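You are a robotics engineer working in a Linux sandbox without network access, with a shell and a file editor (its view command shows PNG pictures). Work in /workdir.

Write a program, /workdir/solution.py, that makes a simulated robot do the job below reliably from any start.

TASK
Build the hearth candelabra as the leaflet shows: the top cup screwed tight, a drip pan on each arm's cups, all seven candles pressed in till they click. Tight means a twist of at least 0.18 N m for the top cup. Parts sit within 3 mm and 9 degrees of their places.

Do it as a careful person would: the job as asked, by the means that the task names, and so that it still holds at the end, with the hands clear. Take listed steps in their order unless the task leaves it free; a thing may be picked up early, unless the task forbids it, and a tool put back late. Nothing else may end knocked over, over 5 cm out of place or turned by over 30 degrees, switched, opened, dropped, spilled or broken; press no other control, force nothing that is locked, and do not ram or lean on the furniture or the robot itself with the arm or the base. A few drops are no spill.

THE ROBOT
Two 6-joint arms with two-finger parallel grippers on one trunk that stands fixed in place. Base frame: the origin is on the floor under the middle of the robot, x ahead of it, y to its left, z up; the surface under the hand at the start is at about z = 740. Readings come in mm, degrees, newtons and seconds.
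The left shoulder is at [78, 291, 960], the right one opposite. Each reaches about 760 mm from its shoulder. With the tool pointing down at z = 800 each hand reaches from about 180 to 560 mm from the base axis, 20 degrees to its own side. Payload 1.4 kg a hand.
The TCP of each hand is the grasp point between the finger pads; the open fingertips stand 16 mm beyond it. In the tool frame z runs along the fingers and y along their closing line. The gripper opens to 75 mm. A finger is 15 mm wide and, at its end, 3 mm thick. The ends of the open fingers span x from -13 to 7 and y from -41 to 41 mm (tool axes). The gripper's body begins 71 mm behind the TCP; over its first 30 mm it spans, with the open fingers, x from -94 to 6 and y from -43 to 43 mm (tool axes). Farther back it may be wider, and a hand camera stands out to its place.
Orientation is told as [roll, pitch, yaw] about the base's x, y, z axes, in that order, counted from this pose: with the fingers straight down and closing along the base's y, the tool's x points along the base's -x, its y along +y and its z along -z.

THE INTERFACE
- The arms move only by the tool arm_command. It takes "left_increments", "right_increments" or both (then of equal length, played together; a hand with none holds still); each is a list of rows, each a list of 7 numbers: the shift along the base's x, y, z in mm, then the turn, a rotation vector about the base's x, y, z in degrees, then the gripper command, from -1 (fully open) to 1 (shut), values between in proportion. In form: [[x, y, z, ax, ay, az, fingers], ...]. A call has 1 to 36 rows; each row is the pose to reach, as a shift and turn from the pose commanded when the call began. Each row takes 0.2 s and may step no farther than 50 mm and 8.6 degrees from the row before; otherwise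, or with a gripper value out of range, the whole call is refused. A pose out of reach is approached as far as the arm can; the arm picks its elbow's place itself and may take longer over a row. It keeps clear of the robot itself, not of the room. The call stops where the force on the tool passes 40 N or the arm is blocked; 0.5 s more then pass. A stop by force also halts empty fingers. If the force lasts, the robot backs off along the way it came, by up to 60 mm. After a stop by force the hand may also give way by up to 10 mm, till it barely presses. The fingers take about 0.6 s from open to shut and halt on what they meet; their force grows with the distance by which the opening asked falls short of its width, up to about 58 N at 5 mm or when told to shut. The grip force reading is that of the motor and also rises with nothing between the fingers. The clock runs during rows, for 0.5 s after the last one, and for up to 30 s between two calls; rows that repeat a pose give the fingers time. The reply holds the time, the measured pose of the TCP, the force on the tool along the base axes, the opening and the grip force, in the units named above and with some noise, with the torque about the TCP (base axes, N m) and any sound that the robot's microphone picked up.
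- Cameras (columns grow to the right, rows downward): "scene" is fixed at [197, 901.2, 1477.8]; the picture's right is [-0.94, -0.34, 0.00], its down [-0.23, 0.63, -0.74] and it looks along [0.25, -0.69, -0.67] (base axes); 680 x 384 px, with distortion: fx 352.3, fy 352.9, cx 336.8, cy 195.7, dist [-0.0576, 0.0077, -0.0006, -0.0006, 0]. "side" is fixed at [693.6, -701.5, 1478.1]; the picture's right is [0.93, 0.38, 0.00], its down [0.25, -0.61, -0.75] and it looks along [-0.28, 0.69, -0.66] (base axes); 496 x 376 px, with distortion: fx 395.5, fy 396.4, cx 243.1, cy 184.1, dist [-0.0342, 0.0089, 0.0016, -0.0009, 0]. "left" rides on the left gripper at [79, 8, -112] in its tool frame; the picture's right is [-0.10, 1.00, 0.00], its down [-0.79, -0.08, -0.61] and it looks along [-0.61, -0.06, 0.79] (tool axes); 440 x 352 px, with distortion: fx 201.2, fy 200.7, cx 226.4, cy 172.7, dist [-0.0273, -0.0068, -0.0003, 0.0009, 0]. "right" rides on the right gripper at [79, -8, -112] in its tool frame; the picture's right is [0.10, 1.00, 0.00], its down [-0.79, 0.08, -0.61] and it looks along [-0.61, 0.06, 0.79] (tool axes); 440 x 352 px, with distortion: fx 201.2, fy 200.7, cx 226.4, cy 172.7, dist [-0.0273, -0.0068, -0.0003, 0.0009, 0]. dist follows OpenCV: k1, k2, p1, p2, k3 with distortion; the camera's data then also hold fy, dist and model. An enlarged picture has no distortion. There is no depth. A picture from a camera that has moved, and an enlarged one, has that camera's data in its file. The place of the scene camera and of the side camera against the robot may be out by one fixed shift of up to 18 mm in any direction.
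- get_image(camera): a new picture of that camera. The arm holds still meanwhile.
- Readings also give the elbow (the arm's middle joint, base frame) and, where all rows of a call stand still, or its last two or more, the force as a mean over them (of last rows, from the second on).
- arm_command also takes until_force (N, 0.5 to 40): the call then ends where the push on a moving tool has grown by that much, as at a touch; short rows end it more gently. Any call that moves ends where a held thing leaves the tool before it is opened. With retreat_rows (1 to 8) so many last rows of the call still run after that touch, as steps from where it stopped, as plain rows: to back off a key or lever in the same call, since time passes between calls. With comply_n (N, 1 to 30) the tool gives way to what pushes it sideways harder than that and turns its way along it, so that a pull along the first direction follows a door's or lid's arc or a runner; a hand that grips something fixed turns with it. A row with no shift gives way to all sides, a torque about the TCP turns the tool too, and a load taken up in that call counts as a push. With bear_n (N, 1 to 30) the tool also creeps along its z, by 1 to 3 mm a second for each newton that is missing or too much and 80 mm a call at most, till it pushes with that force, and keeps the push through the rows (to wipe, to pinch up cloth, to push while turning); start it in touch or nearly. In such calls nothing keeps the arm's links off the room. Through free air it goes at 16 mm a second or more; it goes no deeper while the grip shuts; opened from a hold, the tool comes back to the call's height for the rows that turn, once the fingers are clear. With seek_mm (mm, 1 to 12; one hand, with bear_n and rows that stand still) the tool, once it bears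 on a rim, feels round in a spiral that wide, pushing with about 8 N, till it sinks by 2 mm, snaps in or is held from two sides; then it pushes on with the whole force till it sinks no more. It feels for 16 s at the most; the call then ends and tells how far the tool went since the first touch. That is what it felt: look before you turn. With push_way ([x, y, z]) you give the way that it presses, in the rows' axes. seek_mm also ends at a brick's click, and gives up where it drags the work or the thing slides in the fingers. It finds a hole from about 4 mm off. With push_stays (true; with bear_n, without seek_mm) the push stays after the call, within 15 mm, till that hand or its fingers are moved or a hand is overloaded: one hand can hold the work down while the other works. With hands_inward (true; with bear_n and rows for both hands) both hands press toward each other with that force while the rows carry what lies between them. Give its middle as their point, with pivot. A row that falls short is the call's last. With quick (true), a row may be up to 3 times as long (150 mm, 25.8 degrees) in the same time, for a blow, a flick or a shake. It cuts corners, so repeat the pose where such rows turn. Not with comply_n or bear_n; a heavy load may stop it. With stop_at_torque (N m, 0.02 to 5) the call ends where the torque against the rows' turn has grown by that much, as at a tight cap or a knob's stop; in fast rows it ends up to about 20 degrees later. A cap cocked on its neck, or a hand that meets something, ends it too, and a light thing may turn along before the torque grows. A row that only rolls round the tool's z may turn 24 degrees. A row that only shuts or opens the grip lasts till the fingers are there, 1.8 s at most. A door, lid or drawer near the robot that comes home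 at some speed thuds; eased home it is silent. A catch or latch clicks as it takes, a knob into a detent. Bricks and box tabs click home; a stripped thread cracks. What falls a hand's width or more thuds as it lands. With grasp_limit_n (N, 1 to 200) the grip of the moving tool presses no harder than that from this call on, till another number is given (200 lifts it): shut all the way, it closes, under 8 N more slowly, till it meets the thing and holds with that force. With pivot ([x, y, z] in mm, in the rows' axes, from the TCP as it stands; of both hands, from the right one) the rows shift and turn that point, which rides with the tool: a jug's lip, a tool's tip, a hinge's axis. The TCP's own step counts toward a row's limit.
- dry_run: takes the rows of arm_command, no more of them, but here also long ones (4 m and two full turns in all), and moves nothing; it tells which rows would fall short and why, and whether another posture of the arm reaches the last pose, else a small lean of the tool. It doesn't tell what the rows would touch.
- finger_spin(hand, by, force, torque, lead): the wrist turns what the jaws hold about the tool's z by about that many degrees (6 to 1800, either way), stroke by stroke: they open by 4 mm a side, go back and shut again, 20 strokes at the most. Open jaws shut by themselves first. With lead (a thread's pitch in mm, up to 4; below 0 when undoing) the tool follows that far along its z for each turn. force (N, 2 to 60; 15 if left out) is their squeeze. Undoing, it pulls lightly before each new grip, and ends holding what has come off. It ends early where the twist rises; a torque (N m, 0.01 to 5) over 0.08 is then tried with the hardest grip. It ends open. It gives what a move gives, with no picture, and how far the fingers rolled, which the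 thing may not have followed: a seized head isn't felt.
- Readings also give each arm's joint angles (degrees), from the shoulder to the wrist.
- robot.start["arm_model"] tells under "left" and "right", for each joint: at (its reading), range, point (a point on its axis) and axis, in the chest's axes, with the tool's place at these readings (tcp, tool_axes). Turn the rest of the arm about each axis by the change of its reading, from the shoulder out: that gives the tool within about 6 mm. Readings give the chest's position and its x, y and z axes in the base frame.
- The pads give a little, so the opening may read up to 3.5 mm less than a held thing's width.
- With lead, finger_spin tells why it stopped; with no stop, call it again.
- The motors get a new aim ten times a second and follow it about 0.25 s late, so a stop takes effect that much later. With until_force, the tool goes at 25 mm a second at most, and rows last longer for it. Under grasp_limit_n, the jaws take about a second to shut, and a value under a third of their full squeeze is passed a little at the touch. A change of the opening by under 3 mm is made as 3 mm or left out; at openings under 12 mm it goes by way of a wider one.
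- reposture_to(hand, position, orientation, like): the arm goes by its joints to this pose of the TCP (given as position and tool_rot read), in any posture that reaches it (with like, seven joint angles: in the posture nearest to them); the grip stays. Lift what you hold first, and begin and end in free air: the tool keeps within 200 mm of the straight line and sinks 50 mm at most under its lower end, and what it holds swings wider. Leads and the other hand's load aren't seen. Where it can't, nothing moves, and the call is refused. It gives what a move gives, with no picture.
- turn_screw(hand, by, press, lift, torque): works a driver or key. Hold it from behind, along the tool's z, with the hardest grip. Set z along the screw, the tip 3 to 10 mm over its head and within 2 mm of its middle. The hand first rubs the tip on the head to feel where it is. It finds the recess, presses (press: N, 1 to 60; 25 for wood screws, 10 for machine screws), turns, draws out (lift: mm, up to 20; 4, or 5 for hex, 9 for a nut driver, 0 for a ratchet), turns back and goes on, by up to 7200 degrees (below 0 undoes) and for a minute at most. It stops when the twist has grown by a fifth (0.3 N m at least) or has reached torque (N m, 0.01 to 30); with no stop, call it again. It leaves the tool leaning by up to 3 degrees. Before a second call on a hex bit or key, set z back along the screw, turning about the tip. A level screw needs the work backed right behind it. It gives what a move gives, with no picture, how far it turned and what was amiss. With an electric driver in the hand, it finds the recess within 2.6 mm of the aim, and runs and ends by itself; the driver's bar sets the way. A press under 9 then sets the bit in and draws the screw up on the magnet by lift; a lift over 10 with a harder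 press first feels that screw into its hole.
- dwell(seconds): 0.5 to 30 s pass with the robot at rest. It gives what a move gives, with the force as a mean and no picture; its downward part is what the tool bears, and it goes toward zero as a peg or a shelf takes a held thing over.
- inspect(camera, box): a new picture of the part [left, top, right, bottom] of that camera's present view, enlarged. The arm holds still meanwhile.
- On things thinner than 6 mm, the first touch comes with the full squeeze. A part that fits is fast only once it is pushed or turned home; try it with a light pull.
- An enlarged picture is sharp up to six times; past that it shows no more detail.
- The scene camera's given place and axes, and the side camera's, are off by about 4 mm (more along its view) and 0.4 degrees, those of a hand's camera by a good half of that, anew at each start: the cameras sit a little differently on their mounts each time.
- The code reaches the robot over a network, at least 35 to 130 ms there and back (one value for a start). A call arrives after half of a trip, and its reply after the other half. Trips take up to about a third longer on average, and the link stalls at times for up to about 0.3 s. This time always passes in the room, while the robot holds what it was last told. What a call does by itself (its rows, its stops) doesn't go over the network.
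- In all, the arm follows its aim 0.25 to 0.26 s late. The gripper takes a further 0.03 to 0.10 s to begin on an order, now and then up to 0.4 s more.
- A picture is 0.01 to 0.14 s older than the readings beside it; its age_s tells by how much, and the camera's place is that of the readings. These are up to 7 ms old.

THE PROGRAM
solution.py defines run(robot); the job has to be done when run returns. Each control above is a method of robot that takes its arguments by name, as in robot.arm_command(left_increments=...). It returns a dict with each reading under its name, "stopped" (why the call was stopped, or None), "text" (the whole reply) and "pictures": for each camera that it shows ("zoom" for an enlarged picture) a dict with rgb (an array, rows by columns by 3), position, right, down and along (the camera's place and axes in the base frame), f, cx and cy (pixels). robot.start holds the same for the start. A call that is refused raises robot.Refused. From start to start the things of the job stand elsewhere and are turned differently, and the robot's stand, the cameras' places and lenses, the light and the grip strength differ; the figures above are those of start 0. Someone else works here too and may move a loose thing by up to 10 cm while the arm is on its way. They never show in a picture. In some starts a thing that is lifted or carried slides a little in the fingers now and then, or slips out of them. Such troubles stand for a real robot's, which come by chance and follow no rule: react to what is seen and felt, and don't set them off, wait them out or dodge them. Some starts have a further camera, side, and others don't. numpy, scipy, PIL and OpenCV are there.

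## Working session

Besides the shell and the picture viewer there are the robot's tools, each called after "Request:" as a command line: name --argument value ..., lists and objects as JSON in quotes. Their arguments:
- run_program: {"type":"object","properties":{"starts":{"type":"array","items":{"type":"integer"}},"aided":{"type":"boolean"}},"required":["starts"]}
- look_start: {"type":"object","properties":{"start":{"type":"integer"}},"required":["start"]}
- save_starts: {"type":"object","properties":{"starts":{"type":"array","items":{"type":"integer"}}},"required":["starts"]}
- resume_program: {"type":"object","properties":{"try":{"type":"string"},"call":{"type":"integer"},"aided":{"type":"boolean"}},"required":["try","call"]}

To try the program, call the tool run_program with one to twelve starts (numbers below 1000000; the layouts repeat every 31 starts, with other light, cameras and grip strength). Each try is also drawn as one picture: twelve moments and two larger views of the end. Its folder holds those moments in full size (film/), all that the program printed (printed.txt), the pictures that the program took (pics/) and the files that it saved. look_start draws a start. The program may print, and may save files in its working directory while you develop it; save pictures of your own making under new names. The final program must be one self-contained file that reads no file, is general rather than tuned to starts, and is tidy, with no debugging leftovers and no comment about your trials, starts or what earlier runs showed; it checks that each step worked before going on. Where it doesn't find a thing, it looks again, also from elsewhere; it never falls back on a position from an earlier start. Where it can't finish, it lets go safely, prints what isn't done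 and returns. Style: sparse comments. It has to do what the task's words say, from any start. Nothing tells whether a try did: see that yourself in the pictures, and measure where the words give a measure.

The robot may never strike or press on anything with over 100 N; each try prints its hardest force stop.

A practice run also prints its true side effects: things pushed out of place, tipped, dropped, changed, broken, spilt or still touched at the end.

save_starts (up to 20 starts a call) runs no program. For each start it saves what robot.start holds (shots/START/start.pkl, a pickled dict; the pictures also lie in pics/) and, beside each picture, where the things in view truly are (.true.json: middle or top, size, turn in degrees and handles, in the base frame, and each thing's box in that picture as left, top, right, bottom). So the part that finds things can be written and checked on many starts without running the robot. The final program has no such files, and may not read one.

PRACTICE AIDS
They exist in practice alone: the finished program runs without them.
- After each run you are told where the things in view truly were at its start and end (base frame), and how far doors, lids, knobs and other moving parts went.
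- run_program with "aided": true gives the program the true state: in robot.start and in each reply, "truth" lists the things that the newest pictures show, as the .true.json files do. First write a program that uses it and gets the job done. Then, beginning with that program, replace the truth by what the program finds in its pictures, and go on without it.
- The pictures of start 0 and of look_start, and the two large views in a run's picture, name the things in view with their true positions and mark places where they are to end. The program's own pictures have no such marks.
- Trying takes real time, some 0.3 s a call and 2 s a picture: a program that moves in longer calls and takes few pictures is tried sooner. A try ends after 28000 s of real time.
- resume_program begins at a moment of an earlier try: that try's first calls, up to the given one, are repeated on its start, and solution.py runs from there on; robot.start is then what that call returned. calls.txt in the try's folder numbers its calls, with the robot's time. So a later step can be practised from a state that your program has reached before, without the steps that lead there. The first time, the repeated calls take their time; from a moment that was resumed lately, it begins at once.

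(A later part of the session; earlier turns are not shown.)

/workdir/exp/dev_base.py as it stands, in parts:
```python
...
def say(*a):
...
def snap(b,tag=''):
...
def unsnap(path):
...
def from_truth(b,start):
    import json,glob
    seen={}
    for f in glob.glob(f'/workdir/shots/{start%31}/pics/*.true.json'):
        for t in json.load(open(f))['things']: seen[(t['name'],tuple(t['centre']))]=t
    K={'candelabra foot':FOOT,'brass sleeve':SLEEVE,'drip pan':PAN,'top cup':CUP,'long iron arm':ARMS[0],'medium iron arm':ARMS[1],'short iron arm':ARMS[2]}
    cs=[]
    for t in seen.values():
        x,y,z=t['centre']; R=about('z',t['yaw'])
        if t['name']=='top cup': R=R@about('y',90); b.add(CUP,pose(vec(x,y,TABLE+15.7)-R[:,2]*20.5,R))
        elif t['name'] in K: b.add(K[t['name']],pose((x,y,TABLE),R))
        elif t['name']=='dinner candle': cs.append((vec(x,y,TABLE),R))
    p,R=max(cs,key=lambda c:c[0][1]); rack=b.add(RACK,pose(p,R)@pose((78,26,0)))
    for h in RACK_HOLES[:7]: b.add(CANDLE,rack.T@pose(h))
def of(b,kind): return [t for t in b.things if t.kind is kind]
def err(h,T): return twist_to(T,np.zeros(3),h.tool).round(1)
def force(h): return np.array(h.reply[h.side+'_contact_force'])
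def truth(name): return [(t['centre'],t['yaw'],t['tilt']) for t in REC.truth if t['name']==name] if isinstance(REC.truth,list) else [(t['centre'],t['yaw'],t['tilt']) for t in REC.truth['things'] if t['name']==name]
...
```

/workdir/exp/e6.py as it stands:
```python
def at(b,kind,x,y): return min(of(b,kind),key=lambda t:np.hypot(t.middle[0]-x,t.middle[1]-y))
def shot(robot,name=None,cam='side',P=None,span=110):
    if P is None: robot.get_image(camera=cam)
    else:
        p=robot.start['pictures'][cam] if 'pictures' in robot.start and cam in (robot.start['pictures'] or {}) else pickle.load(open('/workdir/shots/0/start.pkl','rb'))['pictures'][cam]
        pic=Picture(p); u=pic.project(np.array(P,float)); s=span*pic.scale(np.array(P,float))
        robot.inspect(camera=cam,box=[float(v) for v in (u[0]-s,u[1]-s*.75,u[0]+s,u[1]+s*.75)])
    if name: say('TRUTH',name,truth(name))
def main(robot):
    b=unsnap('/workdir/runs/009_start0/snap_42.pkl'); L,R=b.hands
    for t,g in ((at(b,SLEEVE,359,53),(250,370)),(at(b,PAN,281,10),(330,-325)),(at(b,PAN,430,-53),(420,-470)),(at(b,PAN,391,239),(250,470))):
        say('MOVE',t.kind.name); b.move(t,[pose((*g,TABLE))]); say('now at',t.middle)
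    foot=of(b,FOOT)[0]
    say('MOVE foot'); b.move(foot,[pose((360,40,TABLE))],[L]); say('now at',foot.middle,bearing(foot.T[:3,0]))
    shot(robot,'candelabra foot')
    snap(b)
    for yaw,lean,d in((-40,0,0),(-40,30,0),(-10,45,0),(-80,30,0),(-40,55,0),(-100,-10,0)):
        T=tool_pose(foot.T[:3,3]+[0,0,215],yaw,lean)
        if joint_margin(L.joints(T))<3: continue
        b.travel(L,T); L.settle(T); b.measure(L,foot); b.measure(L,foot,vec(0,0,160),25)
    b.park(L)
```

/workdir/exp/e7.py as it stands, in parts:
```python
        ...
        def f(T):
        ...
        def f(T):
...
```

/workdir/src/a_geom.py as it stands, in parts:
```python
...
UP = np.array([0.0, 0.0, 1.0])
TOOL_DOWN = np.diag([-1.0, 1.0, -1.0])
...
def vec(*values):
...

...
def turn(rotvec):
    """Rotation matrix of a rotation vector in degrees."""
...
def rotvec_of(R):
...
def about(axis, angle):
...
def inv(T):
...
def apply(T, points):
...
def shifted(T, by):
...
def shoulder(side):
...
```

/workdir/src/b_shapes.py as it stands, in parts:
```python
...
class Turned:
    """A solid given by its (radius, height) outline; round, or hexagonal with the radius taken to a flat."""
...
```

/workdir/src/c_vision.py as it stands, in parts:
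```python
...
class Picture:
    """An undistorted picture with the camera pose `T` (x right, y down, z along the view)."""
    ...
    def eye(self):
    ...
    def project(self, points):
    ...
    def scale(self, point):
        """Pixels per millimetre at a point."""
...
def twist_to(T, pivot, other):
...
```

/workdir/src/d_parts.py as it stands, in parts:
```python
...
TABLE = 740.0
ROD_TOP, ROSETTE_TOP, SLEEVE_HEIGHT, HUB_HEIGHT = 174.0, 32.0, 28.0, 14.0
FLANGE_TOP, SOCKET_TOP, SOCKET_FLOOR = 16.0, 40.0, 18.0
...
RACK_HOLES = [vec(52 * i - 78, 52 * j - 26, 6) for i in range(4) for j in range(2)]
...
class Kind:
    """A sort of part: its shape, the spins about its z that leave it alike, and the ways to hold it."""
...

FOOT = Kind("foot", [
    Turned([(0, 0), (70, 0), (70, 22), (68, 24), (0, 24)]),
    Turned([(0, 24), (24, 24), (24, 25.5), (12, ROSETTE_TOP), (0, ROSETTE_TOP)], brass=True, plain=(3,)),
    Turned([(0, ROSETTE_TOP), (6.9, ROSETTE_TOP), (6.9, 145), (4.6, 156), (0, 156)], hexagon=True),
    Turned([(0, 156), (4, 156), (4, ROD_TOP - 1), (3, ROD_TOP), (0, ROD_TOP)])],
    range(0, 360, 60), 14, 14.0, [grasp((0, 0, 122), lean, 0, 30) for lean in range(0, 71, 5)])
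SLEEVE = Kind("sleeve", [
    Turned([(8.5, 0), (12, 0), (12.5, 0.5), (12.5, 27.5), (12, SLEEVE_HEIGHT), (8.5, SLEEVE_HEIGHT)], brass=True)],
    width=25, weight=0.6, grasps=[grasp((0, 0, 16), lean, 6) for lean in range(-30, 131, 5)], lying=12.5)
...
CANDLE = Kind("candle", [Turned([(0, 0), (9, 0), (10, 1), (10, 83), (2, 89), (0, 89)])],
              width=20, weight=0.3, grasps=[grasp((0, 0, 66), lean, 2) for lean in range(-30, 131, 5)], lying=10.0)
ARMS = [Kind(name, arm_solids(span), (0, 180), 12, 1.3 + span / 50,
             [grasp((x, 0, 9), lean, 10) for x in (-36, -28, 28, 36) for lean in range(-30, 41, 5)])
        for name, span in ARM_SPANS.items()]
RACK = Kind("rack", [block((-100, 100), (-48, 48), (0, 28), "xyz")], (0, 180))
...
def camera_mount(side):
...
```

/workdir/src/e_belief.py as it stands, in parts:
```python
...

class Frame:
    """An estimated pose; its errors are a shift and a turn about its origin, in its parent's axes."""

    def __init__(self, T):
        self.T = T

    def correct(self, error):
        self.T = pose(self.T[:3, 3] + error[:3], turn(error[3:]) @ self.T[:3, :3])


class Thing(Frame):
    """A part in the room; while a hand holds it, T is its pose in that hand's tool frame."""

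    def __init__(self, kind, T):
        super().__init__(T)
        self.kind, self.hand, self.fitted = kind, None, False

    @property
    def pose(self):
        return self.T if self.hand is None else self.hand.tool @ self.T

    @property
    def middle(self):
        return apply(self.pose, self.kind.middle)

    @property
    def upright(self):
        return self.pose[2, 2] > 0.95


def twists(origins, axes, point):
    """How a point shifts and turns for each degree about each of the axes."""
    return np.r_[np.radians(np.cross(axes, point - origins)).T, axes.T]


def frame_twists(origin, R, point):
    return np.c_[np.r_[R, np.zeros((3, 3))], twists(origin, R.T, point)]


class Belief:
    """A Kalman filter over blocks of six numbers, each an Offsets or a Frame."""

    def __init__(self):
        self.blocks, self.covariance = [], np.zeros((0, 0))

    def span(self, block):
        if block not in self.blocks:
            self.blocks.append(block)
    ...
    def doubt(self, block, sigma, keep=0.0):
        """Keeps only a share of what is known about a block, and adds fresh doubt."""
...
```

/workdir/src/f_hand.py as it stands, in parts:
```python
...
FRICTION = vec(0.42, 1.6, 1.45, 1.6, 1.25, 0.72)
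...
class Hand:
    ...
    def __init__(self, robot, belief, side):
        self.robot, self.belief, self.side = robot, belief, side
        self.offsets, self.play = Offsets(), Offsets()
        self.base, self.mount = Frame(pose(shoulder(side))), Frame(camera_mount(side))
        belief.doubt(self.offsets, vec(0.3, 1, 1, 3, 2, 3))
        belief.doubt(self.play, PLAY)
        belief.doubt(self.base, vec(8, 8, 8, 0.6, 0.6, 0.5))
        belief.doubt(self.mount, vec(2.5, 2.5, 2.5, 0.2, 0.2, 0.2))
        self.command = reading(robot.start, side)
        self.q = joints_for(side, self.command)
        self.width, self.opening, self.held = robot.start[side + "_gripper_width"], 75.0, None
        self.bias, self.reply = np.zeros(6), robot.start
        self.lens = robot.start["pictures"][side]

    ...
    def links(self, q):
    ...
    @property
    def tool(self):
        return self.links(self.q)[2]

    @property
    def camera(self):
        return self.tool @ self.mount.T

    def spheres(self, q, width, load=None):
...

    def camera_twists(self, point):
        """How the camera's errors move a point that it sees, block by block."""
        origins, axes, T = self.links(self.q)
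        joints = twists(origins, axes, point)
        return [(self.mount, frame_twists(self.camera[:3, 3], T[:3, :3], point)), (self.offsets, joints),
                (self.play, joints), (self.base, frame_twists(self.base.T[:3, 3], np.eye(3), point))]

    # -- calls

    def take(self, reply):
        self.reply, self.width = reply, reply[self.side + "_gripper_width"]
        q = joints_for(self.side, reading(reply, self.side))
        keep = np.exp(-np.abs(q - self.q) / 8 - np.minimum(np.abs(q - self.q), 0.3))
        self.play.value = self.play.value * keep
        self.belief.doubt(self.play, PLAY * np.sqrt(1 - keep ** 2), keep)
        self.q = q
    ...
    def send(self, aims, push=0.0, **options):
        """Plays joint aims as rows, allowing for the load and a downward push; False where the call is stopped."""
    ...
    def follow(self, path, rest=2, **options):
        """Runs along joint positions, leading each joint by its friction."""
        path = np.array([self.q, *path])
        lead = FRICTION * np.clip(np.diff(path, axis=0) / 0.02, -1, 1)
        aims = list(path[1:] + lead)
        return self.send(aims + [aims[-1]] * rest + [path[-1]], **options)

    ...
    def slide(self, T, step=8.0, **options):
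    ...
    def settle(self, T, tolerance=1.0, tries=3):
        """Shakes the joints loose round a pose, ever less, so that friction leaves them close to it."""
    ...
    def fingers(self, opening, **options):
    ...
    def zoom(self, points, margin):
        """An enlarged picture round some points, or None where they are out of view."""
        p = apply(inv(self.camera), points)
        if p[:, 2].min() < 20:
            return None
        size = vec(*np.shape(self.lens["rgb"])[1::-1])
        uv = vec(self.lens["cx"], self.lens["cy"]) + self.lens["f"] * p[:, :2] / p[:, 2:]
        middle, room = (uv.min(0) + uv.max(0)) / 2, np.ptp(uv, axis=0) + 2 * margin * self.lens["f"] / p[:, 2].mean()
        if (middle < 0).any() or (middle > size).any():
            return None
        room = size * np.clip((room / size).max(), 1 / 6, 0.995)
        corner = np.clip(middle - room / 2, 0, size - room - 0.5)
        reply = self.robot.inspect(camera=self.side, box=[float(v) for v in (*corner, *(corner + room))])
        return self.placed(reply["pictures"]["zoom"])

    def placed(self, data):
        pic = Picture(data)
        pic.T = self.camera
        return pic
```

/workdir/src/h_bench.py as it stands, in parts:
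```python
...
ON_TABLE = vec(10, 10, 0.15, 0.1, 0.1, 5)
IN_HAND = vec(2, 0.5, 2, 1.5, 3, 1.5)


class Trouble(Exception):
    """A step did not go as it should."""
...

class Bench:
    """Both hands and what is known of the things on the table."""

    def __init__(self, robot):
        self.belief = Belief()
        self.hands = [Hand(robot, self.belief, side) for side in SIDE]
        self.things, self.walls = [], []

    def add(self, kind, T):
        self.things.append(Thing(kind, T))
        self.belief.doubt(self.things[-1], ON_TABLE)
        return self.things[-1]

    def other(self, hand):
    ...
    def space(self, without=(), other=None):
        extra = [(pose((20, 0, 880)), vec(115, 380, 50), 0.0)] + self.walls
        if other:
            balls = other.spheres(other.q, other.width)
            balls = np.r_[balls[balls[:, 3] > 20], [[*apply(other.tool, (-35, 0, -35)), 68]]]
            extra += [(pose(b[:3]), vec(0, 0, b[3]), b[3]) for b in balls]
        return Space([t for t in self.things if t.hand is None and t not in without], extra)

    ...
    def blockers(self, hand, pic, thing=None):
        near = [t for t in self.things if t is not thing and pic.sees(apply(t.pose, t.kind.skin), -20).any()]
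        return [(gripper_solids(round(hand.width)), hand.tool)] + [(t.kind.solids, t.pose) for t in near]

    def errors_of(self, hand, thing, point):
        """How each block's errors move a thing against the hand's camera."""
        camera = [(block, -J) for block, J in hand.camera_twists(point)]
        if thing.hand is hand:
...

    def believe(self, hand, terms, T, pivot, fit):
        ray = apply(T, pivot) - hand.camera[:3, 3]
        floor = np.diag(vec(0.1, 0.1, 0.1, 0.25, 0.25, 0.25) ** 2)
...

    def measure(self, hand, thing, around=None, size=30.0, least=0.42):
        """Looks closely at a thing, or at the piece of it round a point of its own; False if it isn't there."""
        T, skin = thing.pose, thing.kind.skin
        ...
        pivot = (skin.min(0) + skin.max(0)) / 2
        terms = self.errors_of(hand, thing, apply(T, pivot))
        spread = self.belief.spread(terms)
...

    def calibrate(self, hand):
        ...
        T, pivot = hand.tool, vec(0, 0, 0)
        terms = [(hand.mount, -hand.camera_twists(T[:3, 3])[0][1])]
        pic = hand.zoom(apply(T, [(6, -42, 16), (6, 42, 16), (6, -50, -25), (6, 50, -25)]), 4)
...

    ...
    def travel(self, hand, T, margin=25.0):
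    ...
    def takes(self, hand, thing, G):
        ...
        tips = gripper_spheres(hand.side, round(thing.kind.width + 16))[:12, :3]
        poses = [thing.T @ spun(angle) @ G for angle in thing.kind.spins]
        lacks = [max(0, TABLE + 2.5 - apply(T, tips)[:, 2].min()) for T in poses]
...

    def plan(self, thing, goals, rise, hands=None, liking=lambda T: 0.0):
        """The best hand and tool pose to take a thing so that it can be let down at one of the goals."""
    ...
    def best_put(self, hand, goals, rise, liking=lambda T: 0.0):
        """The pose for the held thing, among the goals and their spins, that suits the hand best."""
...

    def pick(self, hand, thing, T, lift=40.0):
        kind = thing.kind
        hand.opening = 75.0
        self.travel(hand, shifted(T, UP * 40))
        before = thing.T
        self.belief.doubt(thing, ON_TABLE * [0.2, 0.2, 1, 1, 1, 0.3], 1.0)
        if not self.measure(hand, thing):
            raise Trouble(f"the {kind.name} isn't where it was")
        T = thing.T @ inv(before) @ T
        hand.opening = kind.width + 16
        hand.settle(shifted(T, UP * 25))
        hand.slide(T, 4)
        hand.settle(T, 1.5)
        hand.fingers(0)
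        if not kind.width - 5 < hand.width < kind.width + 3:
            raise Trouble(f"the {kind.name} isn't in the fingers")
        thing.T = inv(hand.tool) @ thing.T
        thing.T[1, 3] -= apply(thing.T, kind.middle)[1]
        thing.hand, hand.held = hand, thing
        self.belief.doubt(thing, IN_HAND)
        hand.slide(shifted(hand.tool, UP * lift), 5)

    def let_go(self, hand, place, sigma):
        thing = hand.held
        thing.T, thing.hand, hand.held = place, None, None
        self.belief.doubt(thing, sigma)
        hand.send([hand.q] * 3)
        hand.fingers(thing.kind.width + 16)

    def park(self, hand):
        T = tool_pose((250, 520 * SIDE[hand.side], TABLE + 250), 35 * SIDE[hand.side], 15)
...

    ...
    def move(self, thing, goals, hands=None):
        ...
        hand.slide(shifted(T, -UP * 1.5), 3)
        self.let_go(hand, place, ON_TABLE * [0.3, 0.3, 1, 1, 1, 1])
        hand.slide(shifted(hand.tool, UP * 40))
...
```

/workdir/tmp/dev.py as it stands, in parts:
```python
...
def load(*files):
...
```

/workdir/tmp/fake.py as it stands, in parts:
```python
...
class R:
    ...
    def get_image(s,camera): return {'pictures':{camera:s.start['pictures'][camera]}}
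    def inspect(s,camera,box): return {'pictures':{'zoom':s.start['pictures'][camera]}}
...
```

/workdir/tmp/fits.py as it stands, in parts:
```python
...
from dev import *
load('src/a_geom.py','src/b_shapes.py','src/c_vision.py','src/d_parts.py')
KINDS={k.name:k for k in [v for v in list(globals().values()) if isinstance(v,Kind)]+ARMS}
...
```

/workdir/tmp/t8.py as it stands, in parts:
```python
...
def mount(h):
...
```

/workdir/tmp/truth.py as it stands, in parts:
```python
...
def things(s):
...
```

View /workdir/tmp/a.png

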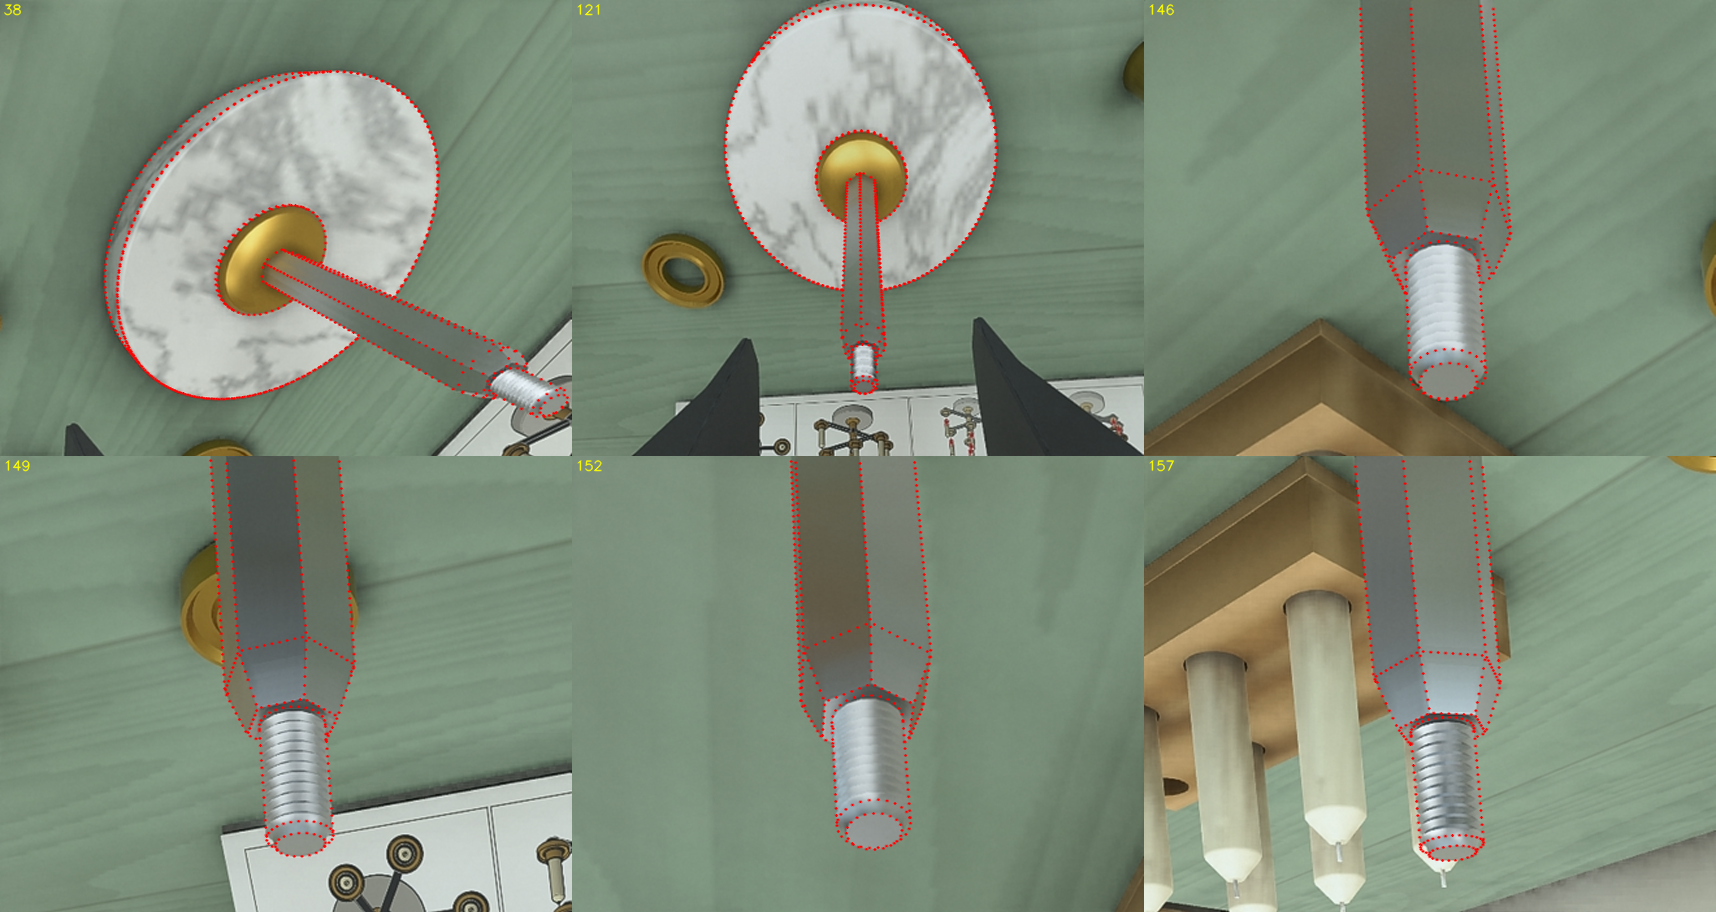

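```bash
cd /workdir && python3 - <<'P'
s=open('src/d_parts.py').read()
a=s.index('FOOT = Kind'); b=s.index('    range(0, 360, 60)')
s=s[:a]+'''FOOT = Kind("foot", [
    Turned([(0, 0), (67.3, 0), (70, 2.7), (70, 25.7), (0, 25.7)], plain=(1,)),
    Turned([(0, 25.7), (23.85, 25.7), (23.85, 27.5), (12, ROSETTE_TOP), (0, ROSETTE_TOP)], brass=True, plain=(3,)),
    Turned([(0, ROSETTE_TOP), (7, ROSETTE_TOP), (7, 153), (4.85, 159), (0, 159)], hexagon=True),
    Turned([(0, 159), (3.9, 159), (3.9, ROD_TOP - 1), (2.95, ROD_TOP), (0, ROD_TOP)])],
'''+s[b:]
s=s.replace('174.0, 32.0, 28.0','174.0, 34.0, 28.0')
open('src/d_parts.py','w').write(s)

s=open('src/e_belief.py').read()
a=s.index('class Frame:'); b=s.index('def twists')
s=s[:a]+'''class Frame:
    """An estimated pose T on a parent (a frame or a hand); its errors are a shift and a turn in the parent's axes."""

    def __init__(self, T, parent=None):
        self.T, self.parent = T, parent

    @property
    def pose(self):
        return self.T if self.parent is None else self.parent.pose @ self.T

    def correct(self, error):
        self.T = pose(self.T[:3, 3] + error[:3], turn(error[3:]) @ self.T[:3, :3])

    def errors(self, point):
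        """How the errors of each block shift and turn a point that rides on this frame."""
        R = np.eye(3) if self.parent is None else self.parent.pose[:3, :3]
        own = np.c_[np.r_[R, np.zeros((3, 3))], twists(self.pose[:3, 3], R.T, point)]
        return [(self, own)] + (self.parent.errors(point) if self.parent else [])


class Thing(Frame):
    def __init__(self, kind):
        super().__init__(np.eye(4))
        self.kind = kind

    @property
    def middle(self):
        return apply(self.pose, self.kind.middle)

    @property
    def upright(self):
        return self.pose[2, 2] > 0.95


'''+s[b:]
a=s.index('def frame_twists'); b=s.index('class Belief')
s=s[:a]+s[b:]
open('src/e_belief.py','w').write(s)

s=open('src/f_hand.py').read()
s=s.replace('self.base, self.mount = Frame(pose(shoulder(side))), Frame(camera_mount(side))','self.base, self.camera = Frame(pose(shoulder(side))), Frame(camera_mount(side), self)')
s=s.replace('belief.doubt(self.mount,','belief.doubt(self.camera,')
s=s.replace('''    def tool(self):
        return self.links(self.q)[2]

    @property
    def camera(self):
        return self.tool @ self.mount.T
''','''    def pose(self):
        return self.links(self.q)[2]
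''')
a=s.index('    def camera_twists'); b=s.index('    # -- calls')
s=s[:a]+'''    def errors(self, point):
        joints = twists(*self.links(self.q)[:2], point)
        return [(self.offsets, joints), (self.play, joints)] + self.base.errors(point)

'''+s[b:]
s=s.replace('self.tool','self.pose').replace('inv(self.camera)','inv(self.camera.pose)').replace('pic.T = self.camera','pic.T = self.camera.pose')
s=s.replace('lead = FRICTION * np.clip','lead = 0.82 * FRICTION * np.clip')
open('src/f_hand.py','w').write(s)
s=open('src/g_space.py').read().replace('hand.tool','hand.pose'); open('src/g_space.py','w').write(s)
s=open('exp/dev_base.py').read().replace('h.tool','h.pose').replace('b.add(CANDLE,rack.T@pose(h))','b.add(CANDLE,rack.T@pose(h),rack,SEATED)')
s+='''
def at(b,kind,x,y): return min(of(b,kind),key=lambda t:np.hypot(t.middle[0]-x,t.middle[1]-y))
def shot(robot,name=None,P=None,span=110,cam='side',start=0):
    if P is None: robot.get_image(camera=cam)
    else:
        pic=Picture(pickle.load(open(f'/workdir/shots/{start}/start.pkl','rb'))['pictures'][cam]); u=pic.project(np.array(P,float)); s=span*pic.scale(np.array(P,float))
        robot.inspect(camera=cam,box=[float(v) for v in (u[0]-s,u[1]-s*.75,u[0]+s,u[1]+s*.75)])
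    if name: say('TRUTH',name,truth(name))
def traced(cls,*names):
    for name in names:
        def wrap_(f,name=name):
            def g(s,*a,**k):
                r=f(s,*a,**k)
                T=next((x for x in a if isinstance(x,np.ndarray) and x.shape==(4,4)),None); h=s if isinstance(s,Hand) else next((x for x in a if isinstance(x,Hand)),None)
                say('   ',name,h.side[0] if h else '',*([T[:3,3].round(0),'err',err(h,T),'F',force(h).round(0)] if T is not None and h else [x for x in a if isinstance(x,(int,float))]),*(['w',h.width] if name=='fingers' else []))
                return r
            return g
        setattr(cls,name,wrap_(getattr(cls,name)))
traced(Hand,'slide','settle','fingers'); traced(Bench,'travel')
'''
open('exp/dev_base.py','w').write(s)

s=open('src/h_bench.py').read().replace('hand.tool','hand.pose').replace('other.tool','other.pose')
s=s.replace('''IN_HAND = vec(2, 0.5, 2, 1.5, 3, 1.5)
''','''IN_HAND = vec(2, 0.5, 2, 1.5, 3, 1.5)
SEATED = vec(0.5, 0.5, 0.5, 1.2, 1.2, 2)
''')
s=s.replace('''    def add(self, kind, T):
        self.things.append(Thing(kind, T))
        self.belief.doubt(self.things[-1], ON_TABLE)
        return self.things[-1]
''','''    def add(self, kind, T, parent=None, sigma=ON_TABLE):
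        self.things.append(Thing(kind))
        self.attach(self.things[-1], T, parent, sigma)
        return self.things[-1]

    def attach(self, thing, T, parent=None, sigma=ON_TABLE):
        thing.T, thing.parent = T if parent is None else inv(parent.pose) @ T, parent
        self.belief.doubt(thing, sigma)
''')
s=s.replace('if t.hand is None and t not in without','if t.parent not in self.hands and t not in without')
a=s.index('    def errors_of'); b=s.index('    def believe')
s=s[:a]+s[b:]
s=s.replace('hand.camera[:3, 3]','hand.camera.pose[:3, 3]')
s=s.replace('terms = self.errors_of(hand, thing, apply(T, pivot))','terms = against(thing, hand.camera, apply(T, pivot))')
s=s.replace('terms = [(hand.mount, -hand.camera_twists(T[:3, 3])[0][1])]','terms = against(hand, hand.camera, T[:3, 3])')
s=s.replace('''class Bench:''','''def against(frame, other, point):
    """How the errors of each block move a point of one frame against another frame."""
    return frame.errors(point) + [(block, -J) for block, J in other.errors(point)]


class Bench:''')
s=s.replace('poses = [thing.T @ spun','poses = [thing.pose @ spun')
a=s.index('    def pick('); b=s.index('    def park')
s=s[:a]+'''    def pick(self, hand, thing, T, lift=40.0):
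        kind = thing.kind
        hand.opening = 75.0
        self.travel(hand, shifted(T, UP * 40))
        grip = inv(thing.pose) @ T
        if thing.parent is None:
            self.belief.doubt(thing, ON_TABLE * [0.2, 0.2, 1, 1, 1, 0.3], 1.0)
        if not self.measure(hand, thing):
            raise Trouble(f"the {kind.name} isn't where it was")
        T = thing.pose @ grip
        hand.opening = kind.width + 16
        hand.settle(shifted(T, UP * 25))
        hand.slide(T, 4)
        if np.linalg.norm(hand.pose[:3, 3] - T[:3, 3]) > 1.5:
            hand.settle(T, 1.5)
        hand.fingers(0)
        if not kind.width - 5 < hand.width < kind.width + 3:
            raise Trouble(f"the {kind.name} isn't in the fingers")
        self.attach(thing, thing.pose, hand, IN_HAND)
        thing.T[1, 3] -= apply(thing.T, kind.middle)[1]
        hand.held = thing
        hand.slide(shifted(hand.pose, UP * lift), 5)

    def let_go(self, hand, T, parent=None, sigma=ON_TABLE):
        thing, hand.held = hand.held, None
        self.attach(thing, T, parent, sigma)
        hand.send([hand.q] * 3)
        hand.fingers(thing.kind.width + 16)

'''+s[b:]
s=s.replace('self.let_go(hand, place, ON_TABLE * [0.3, 0.3, 1, 1, 1, 1])','self.let_go(hand, shifted(place, (thing.pose - place)[:3, 3] * [1, 1, 0]))')
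s+='''
    def aim(self, hand, holder, hover, around, tolerance=0.8):
        """Brings the held thing to a pose on the holder, by looking at both."""
        thing = hand.held
        for attempt in range(6):
            hand.settle(holder.pose @ hover @ inv(thing.T), 0.8, 2)
            seen = self.measure(hand, holder, *around)
            if attempt == 0:
                self.measure(hand, thing, (0, 0, 0), 60)
            error = twist_to(holder.pose @ hover, np.zeros(3), thing.pose)
            say("  aim", error)
            if seen and np.linalg.norm(error[:2]) < tolerance and np.linalg.norm(error[3:]) < 1.5:
                return

    def lower(self, hand, holder, place, step):
        """Slides the held thing down to a pose on the holder; gives how far it stays above."""
        hand.slide(holder.pose @ place @ inv(hand.held.T), step)
        return (hand.held.pose - holder.pose @ place)[2, 3]

    def thread(self, thing, foot, seat):
        """Slides a sleeve or an arm down the rod to its seat."""
        height = seat[2, 3]
        goals = [foot.pose @ shifted(seat, UP * gap) for gap in (0, 15, 30, 45) if height + gap < 147]
        hand, T = self.plan(thing, goals, 0, None, lambda T: -T[2, 3] / 15)
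        self.park(self.other(hand))
        self.pick(hand, thing, T)
        self.measure(hand, thing)
        place = inv(foot.pose) @ self.best_put(hand, goals, 0, lambda T: -T[2, 3] / 15)
        say("place", place[:3, 3], "held", thing.T[:3, 3], rotvec_of(thing.T[:3, :3] @ TOOL_DOWN))

        def level(z):
            return shifted(place, UP * (z - place[2, 3]))

        self.travel(hand, foot.pose @ level(ROD_TOP + 22) @ inv(thing.T))
        hand.settle(foot.pose @ level(ROD_TOP + 22) @ inv(thing.T), 3)
        self.measure(hand, foot)
        self.measure(hand, foot, (0, 0, 150), 30)
        self.aim(hand, foot, level(ROD_TOP + 6), ())
        for z in (164, 143, place[2, 3] - 1):
            say("short by", self.lower(hand, foot, level(z), 2 if z > 140 else 4))
        self.let_go(hand, foot.pose @ level(height), foot, SEATED)
        hand.slide(shifted(hand.pose, UP * (ROD_TOP + 22 - place[2, 3])))
        self.measure(hand, thing)
        say("seated", thing.T[:3, 3], rotvec_of(thing.T[:3, :3]))
'''
open('src/h_bench.py','w').write(s)
P
cat > exp/e8.py <<'P'
def convert(b):
    for h in b.hands:
        h.camera=h.mount; h.camera.parent=h; h.base.parent=None; del h.mount
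    for t in b.things: t.parent=None
    rack=of(b,RACK)[0]
    for c,hole in zip(of(b,CANDLE),RACK_HOLES): b.attach(c,rack.T@pose(hole),rack,SEATED)
def main(robot):
    b=unsnap('/workdir/runs/010_start0/snap_141.pkl'); convert(b); L,R=b.hands
    foot=of(b,FOOT)[0]; z=ROSETTE_TOP
    for i,(s,arm) in enumerate(zip(of(b,SLEEVE),ARMS)):
        say('SLEEVE',i); b.thread(s,foot,pose((0,0,z))); z+=28
        shot(robot,'brass sleeve',foot.middle); snap(b)
        say('ARM',i); b.thread(of(b,arm)[0],foot,pose((0,0,z),about('z',60*i+60))); z+=14
        shot(robot,arm.name.replace(' ',' iron '),foot.middle); say(truth('candelabra foot')); snap(b)
    b.park(L)
P
./build.sh src/[a-h]*.py exp/dev_base.py exp/e8.py && python3 tmp/fake.py
```

```text
", line 1219, in run
    try: main(REC)
         ~~~~^^^^^
  File "solution.py", line 1254, in main
    say('SLEEVE',i); b.thread(s,foot,pose((0,0,z))); z+=28
                     ~~~~~~~~^^^^^^^^^^^^^^^^^^^^^^
  File "solution.py", line 1121, in thread
    self.pick(hand, thing, T)
    ~~~~~~~~~^^^^^^^^^^^^^^^^
  File "solution.py", line 1043, in pick
    hand.opening = 75.0
    ^^^^^^^^^^^^
AttributeError: 'NoneType' object has no attribute 'opening' and no __dict__ for setting new attributes

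calls 142 real 2 cpu 2
```

Request:
resume_program --try "runs/010_start0" --call 141 --aided true

```text
start 0: the program ran to its end; ended at 373 s after 1 calls; force stops 0; side effects: none; picture: runs/012_start0/film.png
truly, at the start (base frame, mm): candelabra foot middle [483.0, 116.0, 827.0], turned 91.0 degrees; brass sleeve middle [242.0, 247.0, 754.0], turned 20.0 degrees; long iron arm middle [515.0, 433.0, 760.0], turned 0.0 degrees; brass sleeve middle [450.0, 263.0, 754.0], turned 71.0 degrees; medium iron arm middle [473.0, 339.0, 760.0], turned 1.0 degrees; brass sleeve middle [359.0, 53.0, 754.0], turned 158.0 degrees; short iron arm middle [344.0, 578.0, 760.0], turned 23.0 degrees; drip pan middle [281.0, 10.0, 745.0], turned 154.0 degrees; drip pan middle [430.0, -53.0, 745.0], turned 163.0 degrees; drip pan middle [343.0, -252.0, 745.0], turned 151.0 degrees; drip pan middle [391.0, 239.0, 745.0], turned 92.0 degrees; drip pan middle [356.0, -400.0, 745.0], turned 13.0 degrees; drip pan middle [542.0, -8.0, 745.0], turned -50.0 degrees; top cup middle [325.0, 203.0, 756.0], turned -78.0 degrees; dinner candle middle [490.0, -135.0, 794.0], turned -94.0 degrees; dinner candle middle [486.0, -187.0, 794.0], turned -94.0 degrees
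truly, at the end (base frame, mm): candelabra foot middle [354.0, 42.0, 827.0], turned 60.0 degrees; long iron arm middle [515.0, 433.0, 760.0], turned 0.0 degrees; brass sleeve middle [450.0, 263.0, 754.0], turned 71.0 degrees; medium iron arm middle [473.0, 339.0, 760.0], turned 1.0 degrees; brass sleeve middle [242.0, 365.0, 754.0], turned -134.0 degrees; short iron arm middle [344.0, 578.0, 760.0], turned 23.0 degrees; drip pan middle [326.0, -323.0, 745.0], turned 96.0 degrees; drip pan middle [415.0, -466.0, 745.0], turned 96.0 degrees; drip pan middle [343.0, -252.0, 745.0], turned 151.0 degrees; drip pan middle [240.0, 462.0, 745.0], turned 132.0 degrees; drip pan middle [356.0, -400.0, 745.0], turned 13.0 degrees; drip pan middle [542.0, -8.0, 745.0], turned -50.0 degrees; top cup middle [325.0, 203.0, 756.0], turned -78.0 degrees; dinner candle middle [490.0, -135.0, 794.0], turned -94.0 degrees; dinner candle middle [486.0, -187.0, 794.0], turned -94.0 degrees; dinner candle middle [482.0, -239.0, 794.0], turned -94.0 degrees
", line 1219, in run
    try: main(REC)
         ~~~~^^^^^
  File "solution.py", line 1254, in main
    say('SLEEVE',i); b.thread(s,foot,pose((0,0,z))); z+=28
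                     ~~~~~~~~^^^^^^^^^^^^^^^^^^^^^^
  File "solution.py", line 1121, in thread
    self.pick(hand, thing, T)
    ~~~~~~~~~^^^^^^^^^^^^^^^^
  File "solution.py", line 1043, in pick
    hand.opening = 75.0
    ^^^^^^^^^^^^
AttributeError: 'NoneType' object has no attribute 'opening' and no __dict__ for setting new attributes

calls 142 real 6 cpu 2
```

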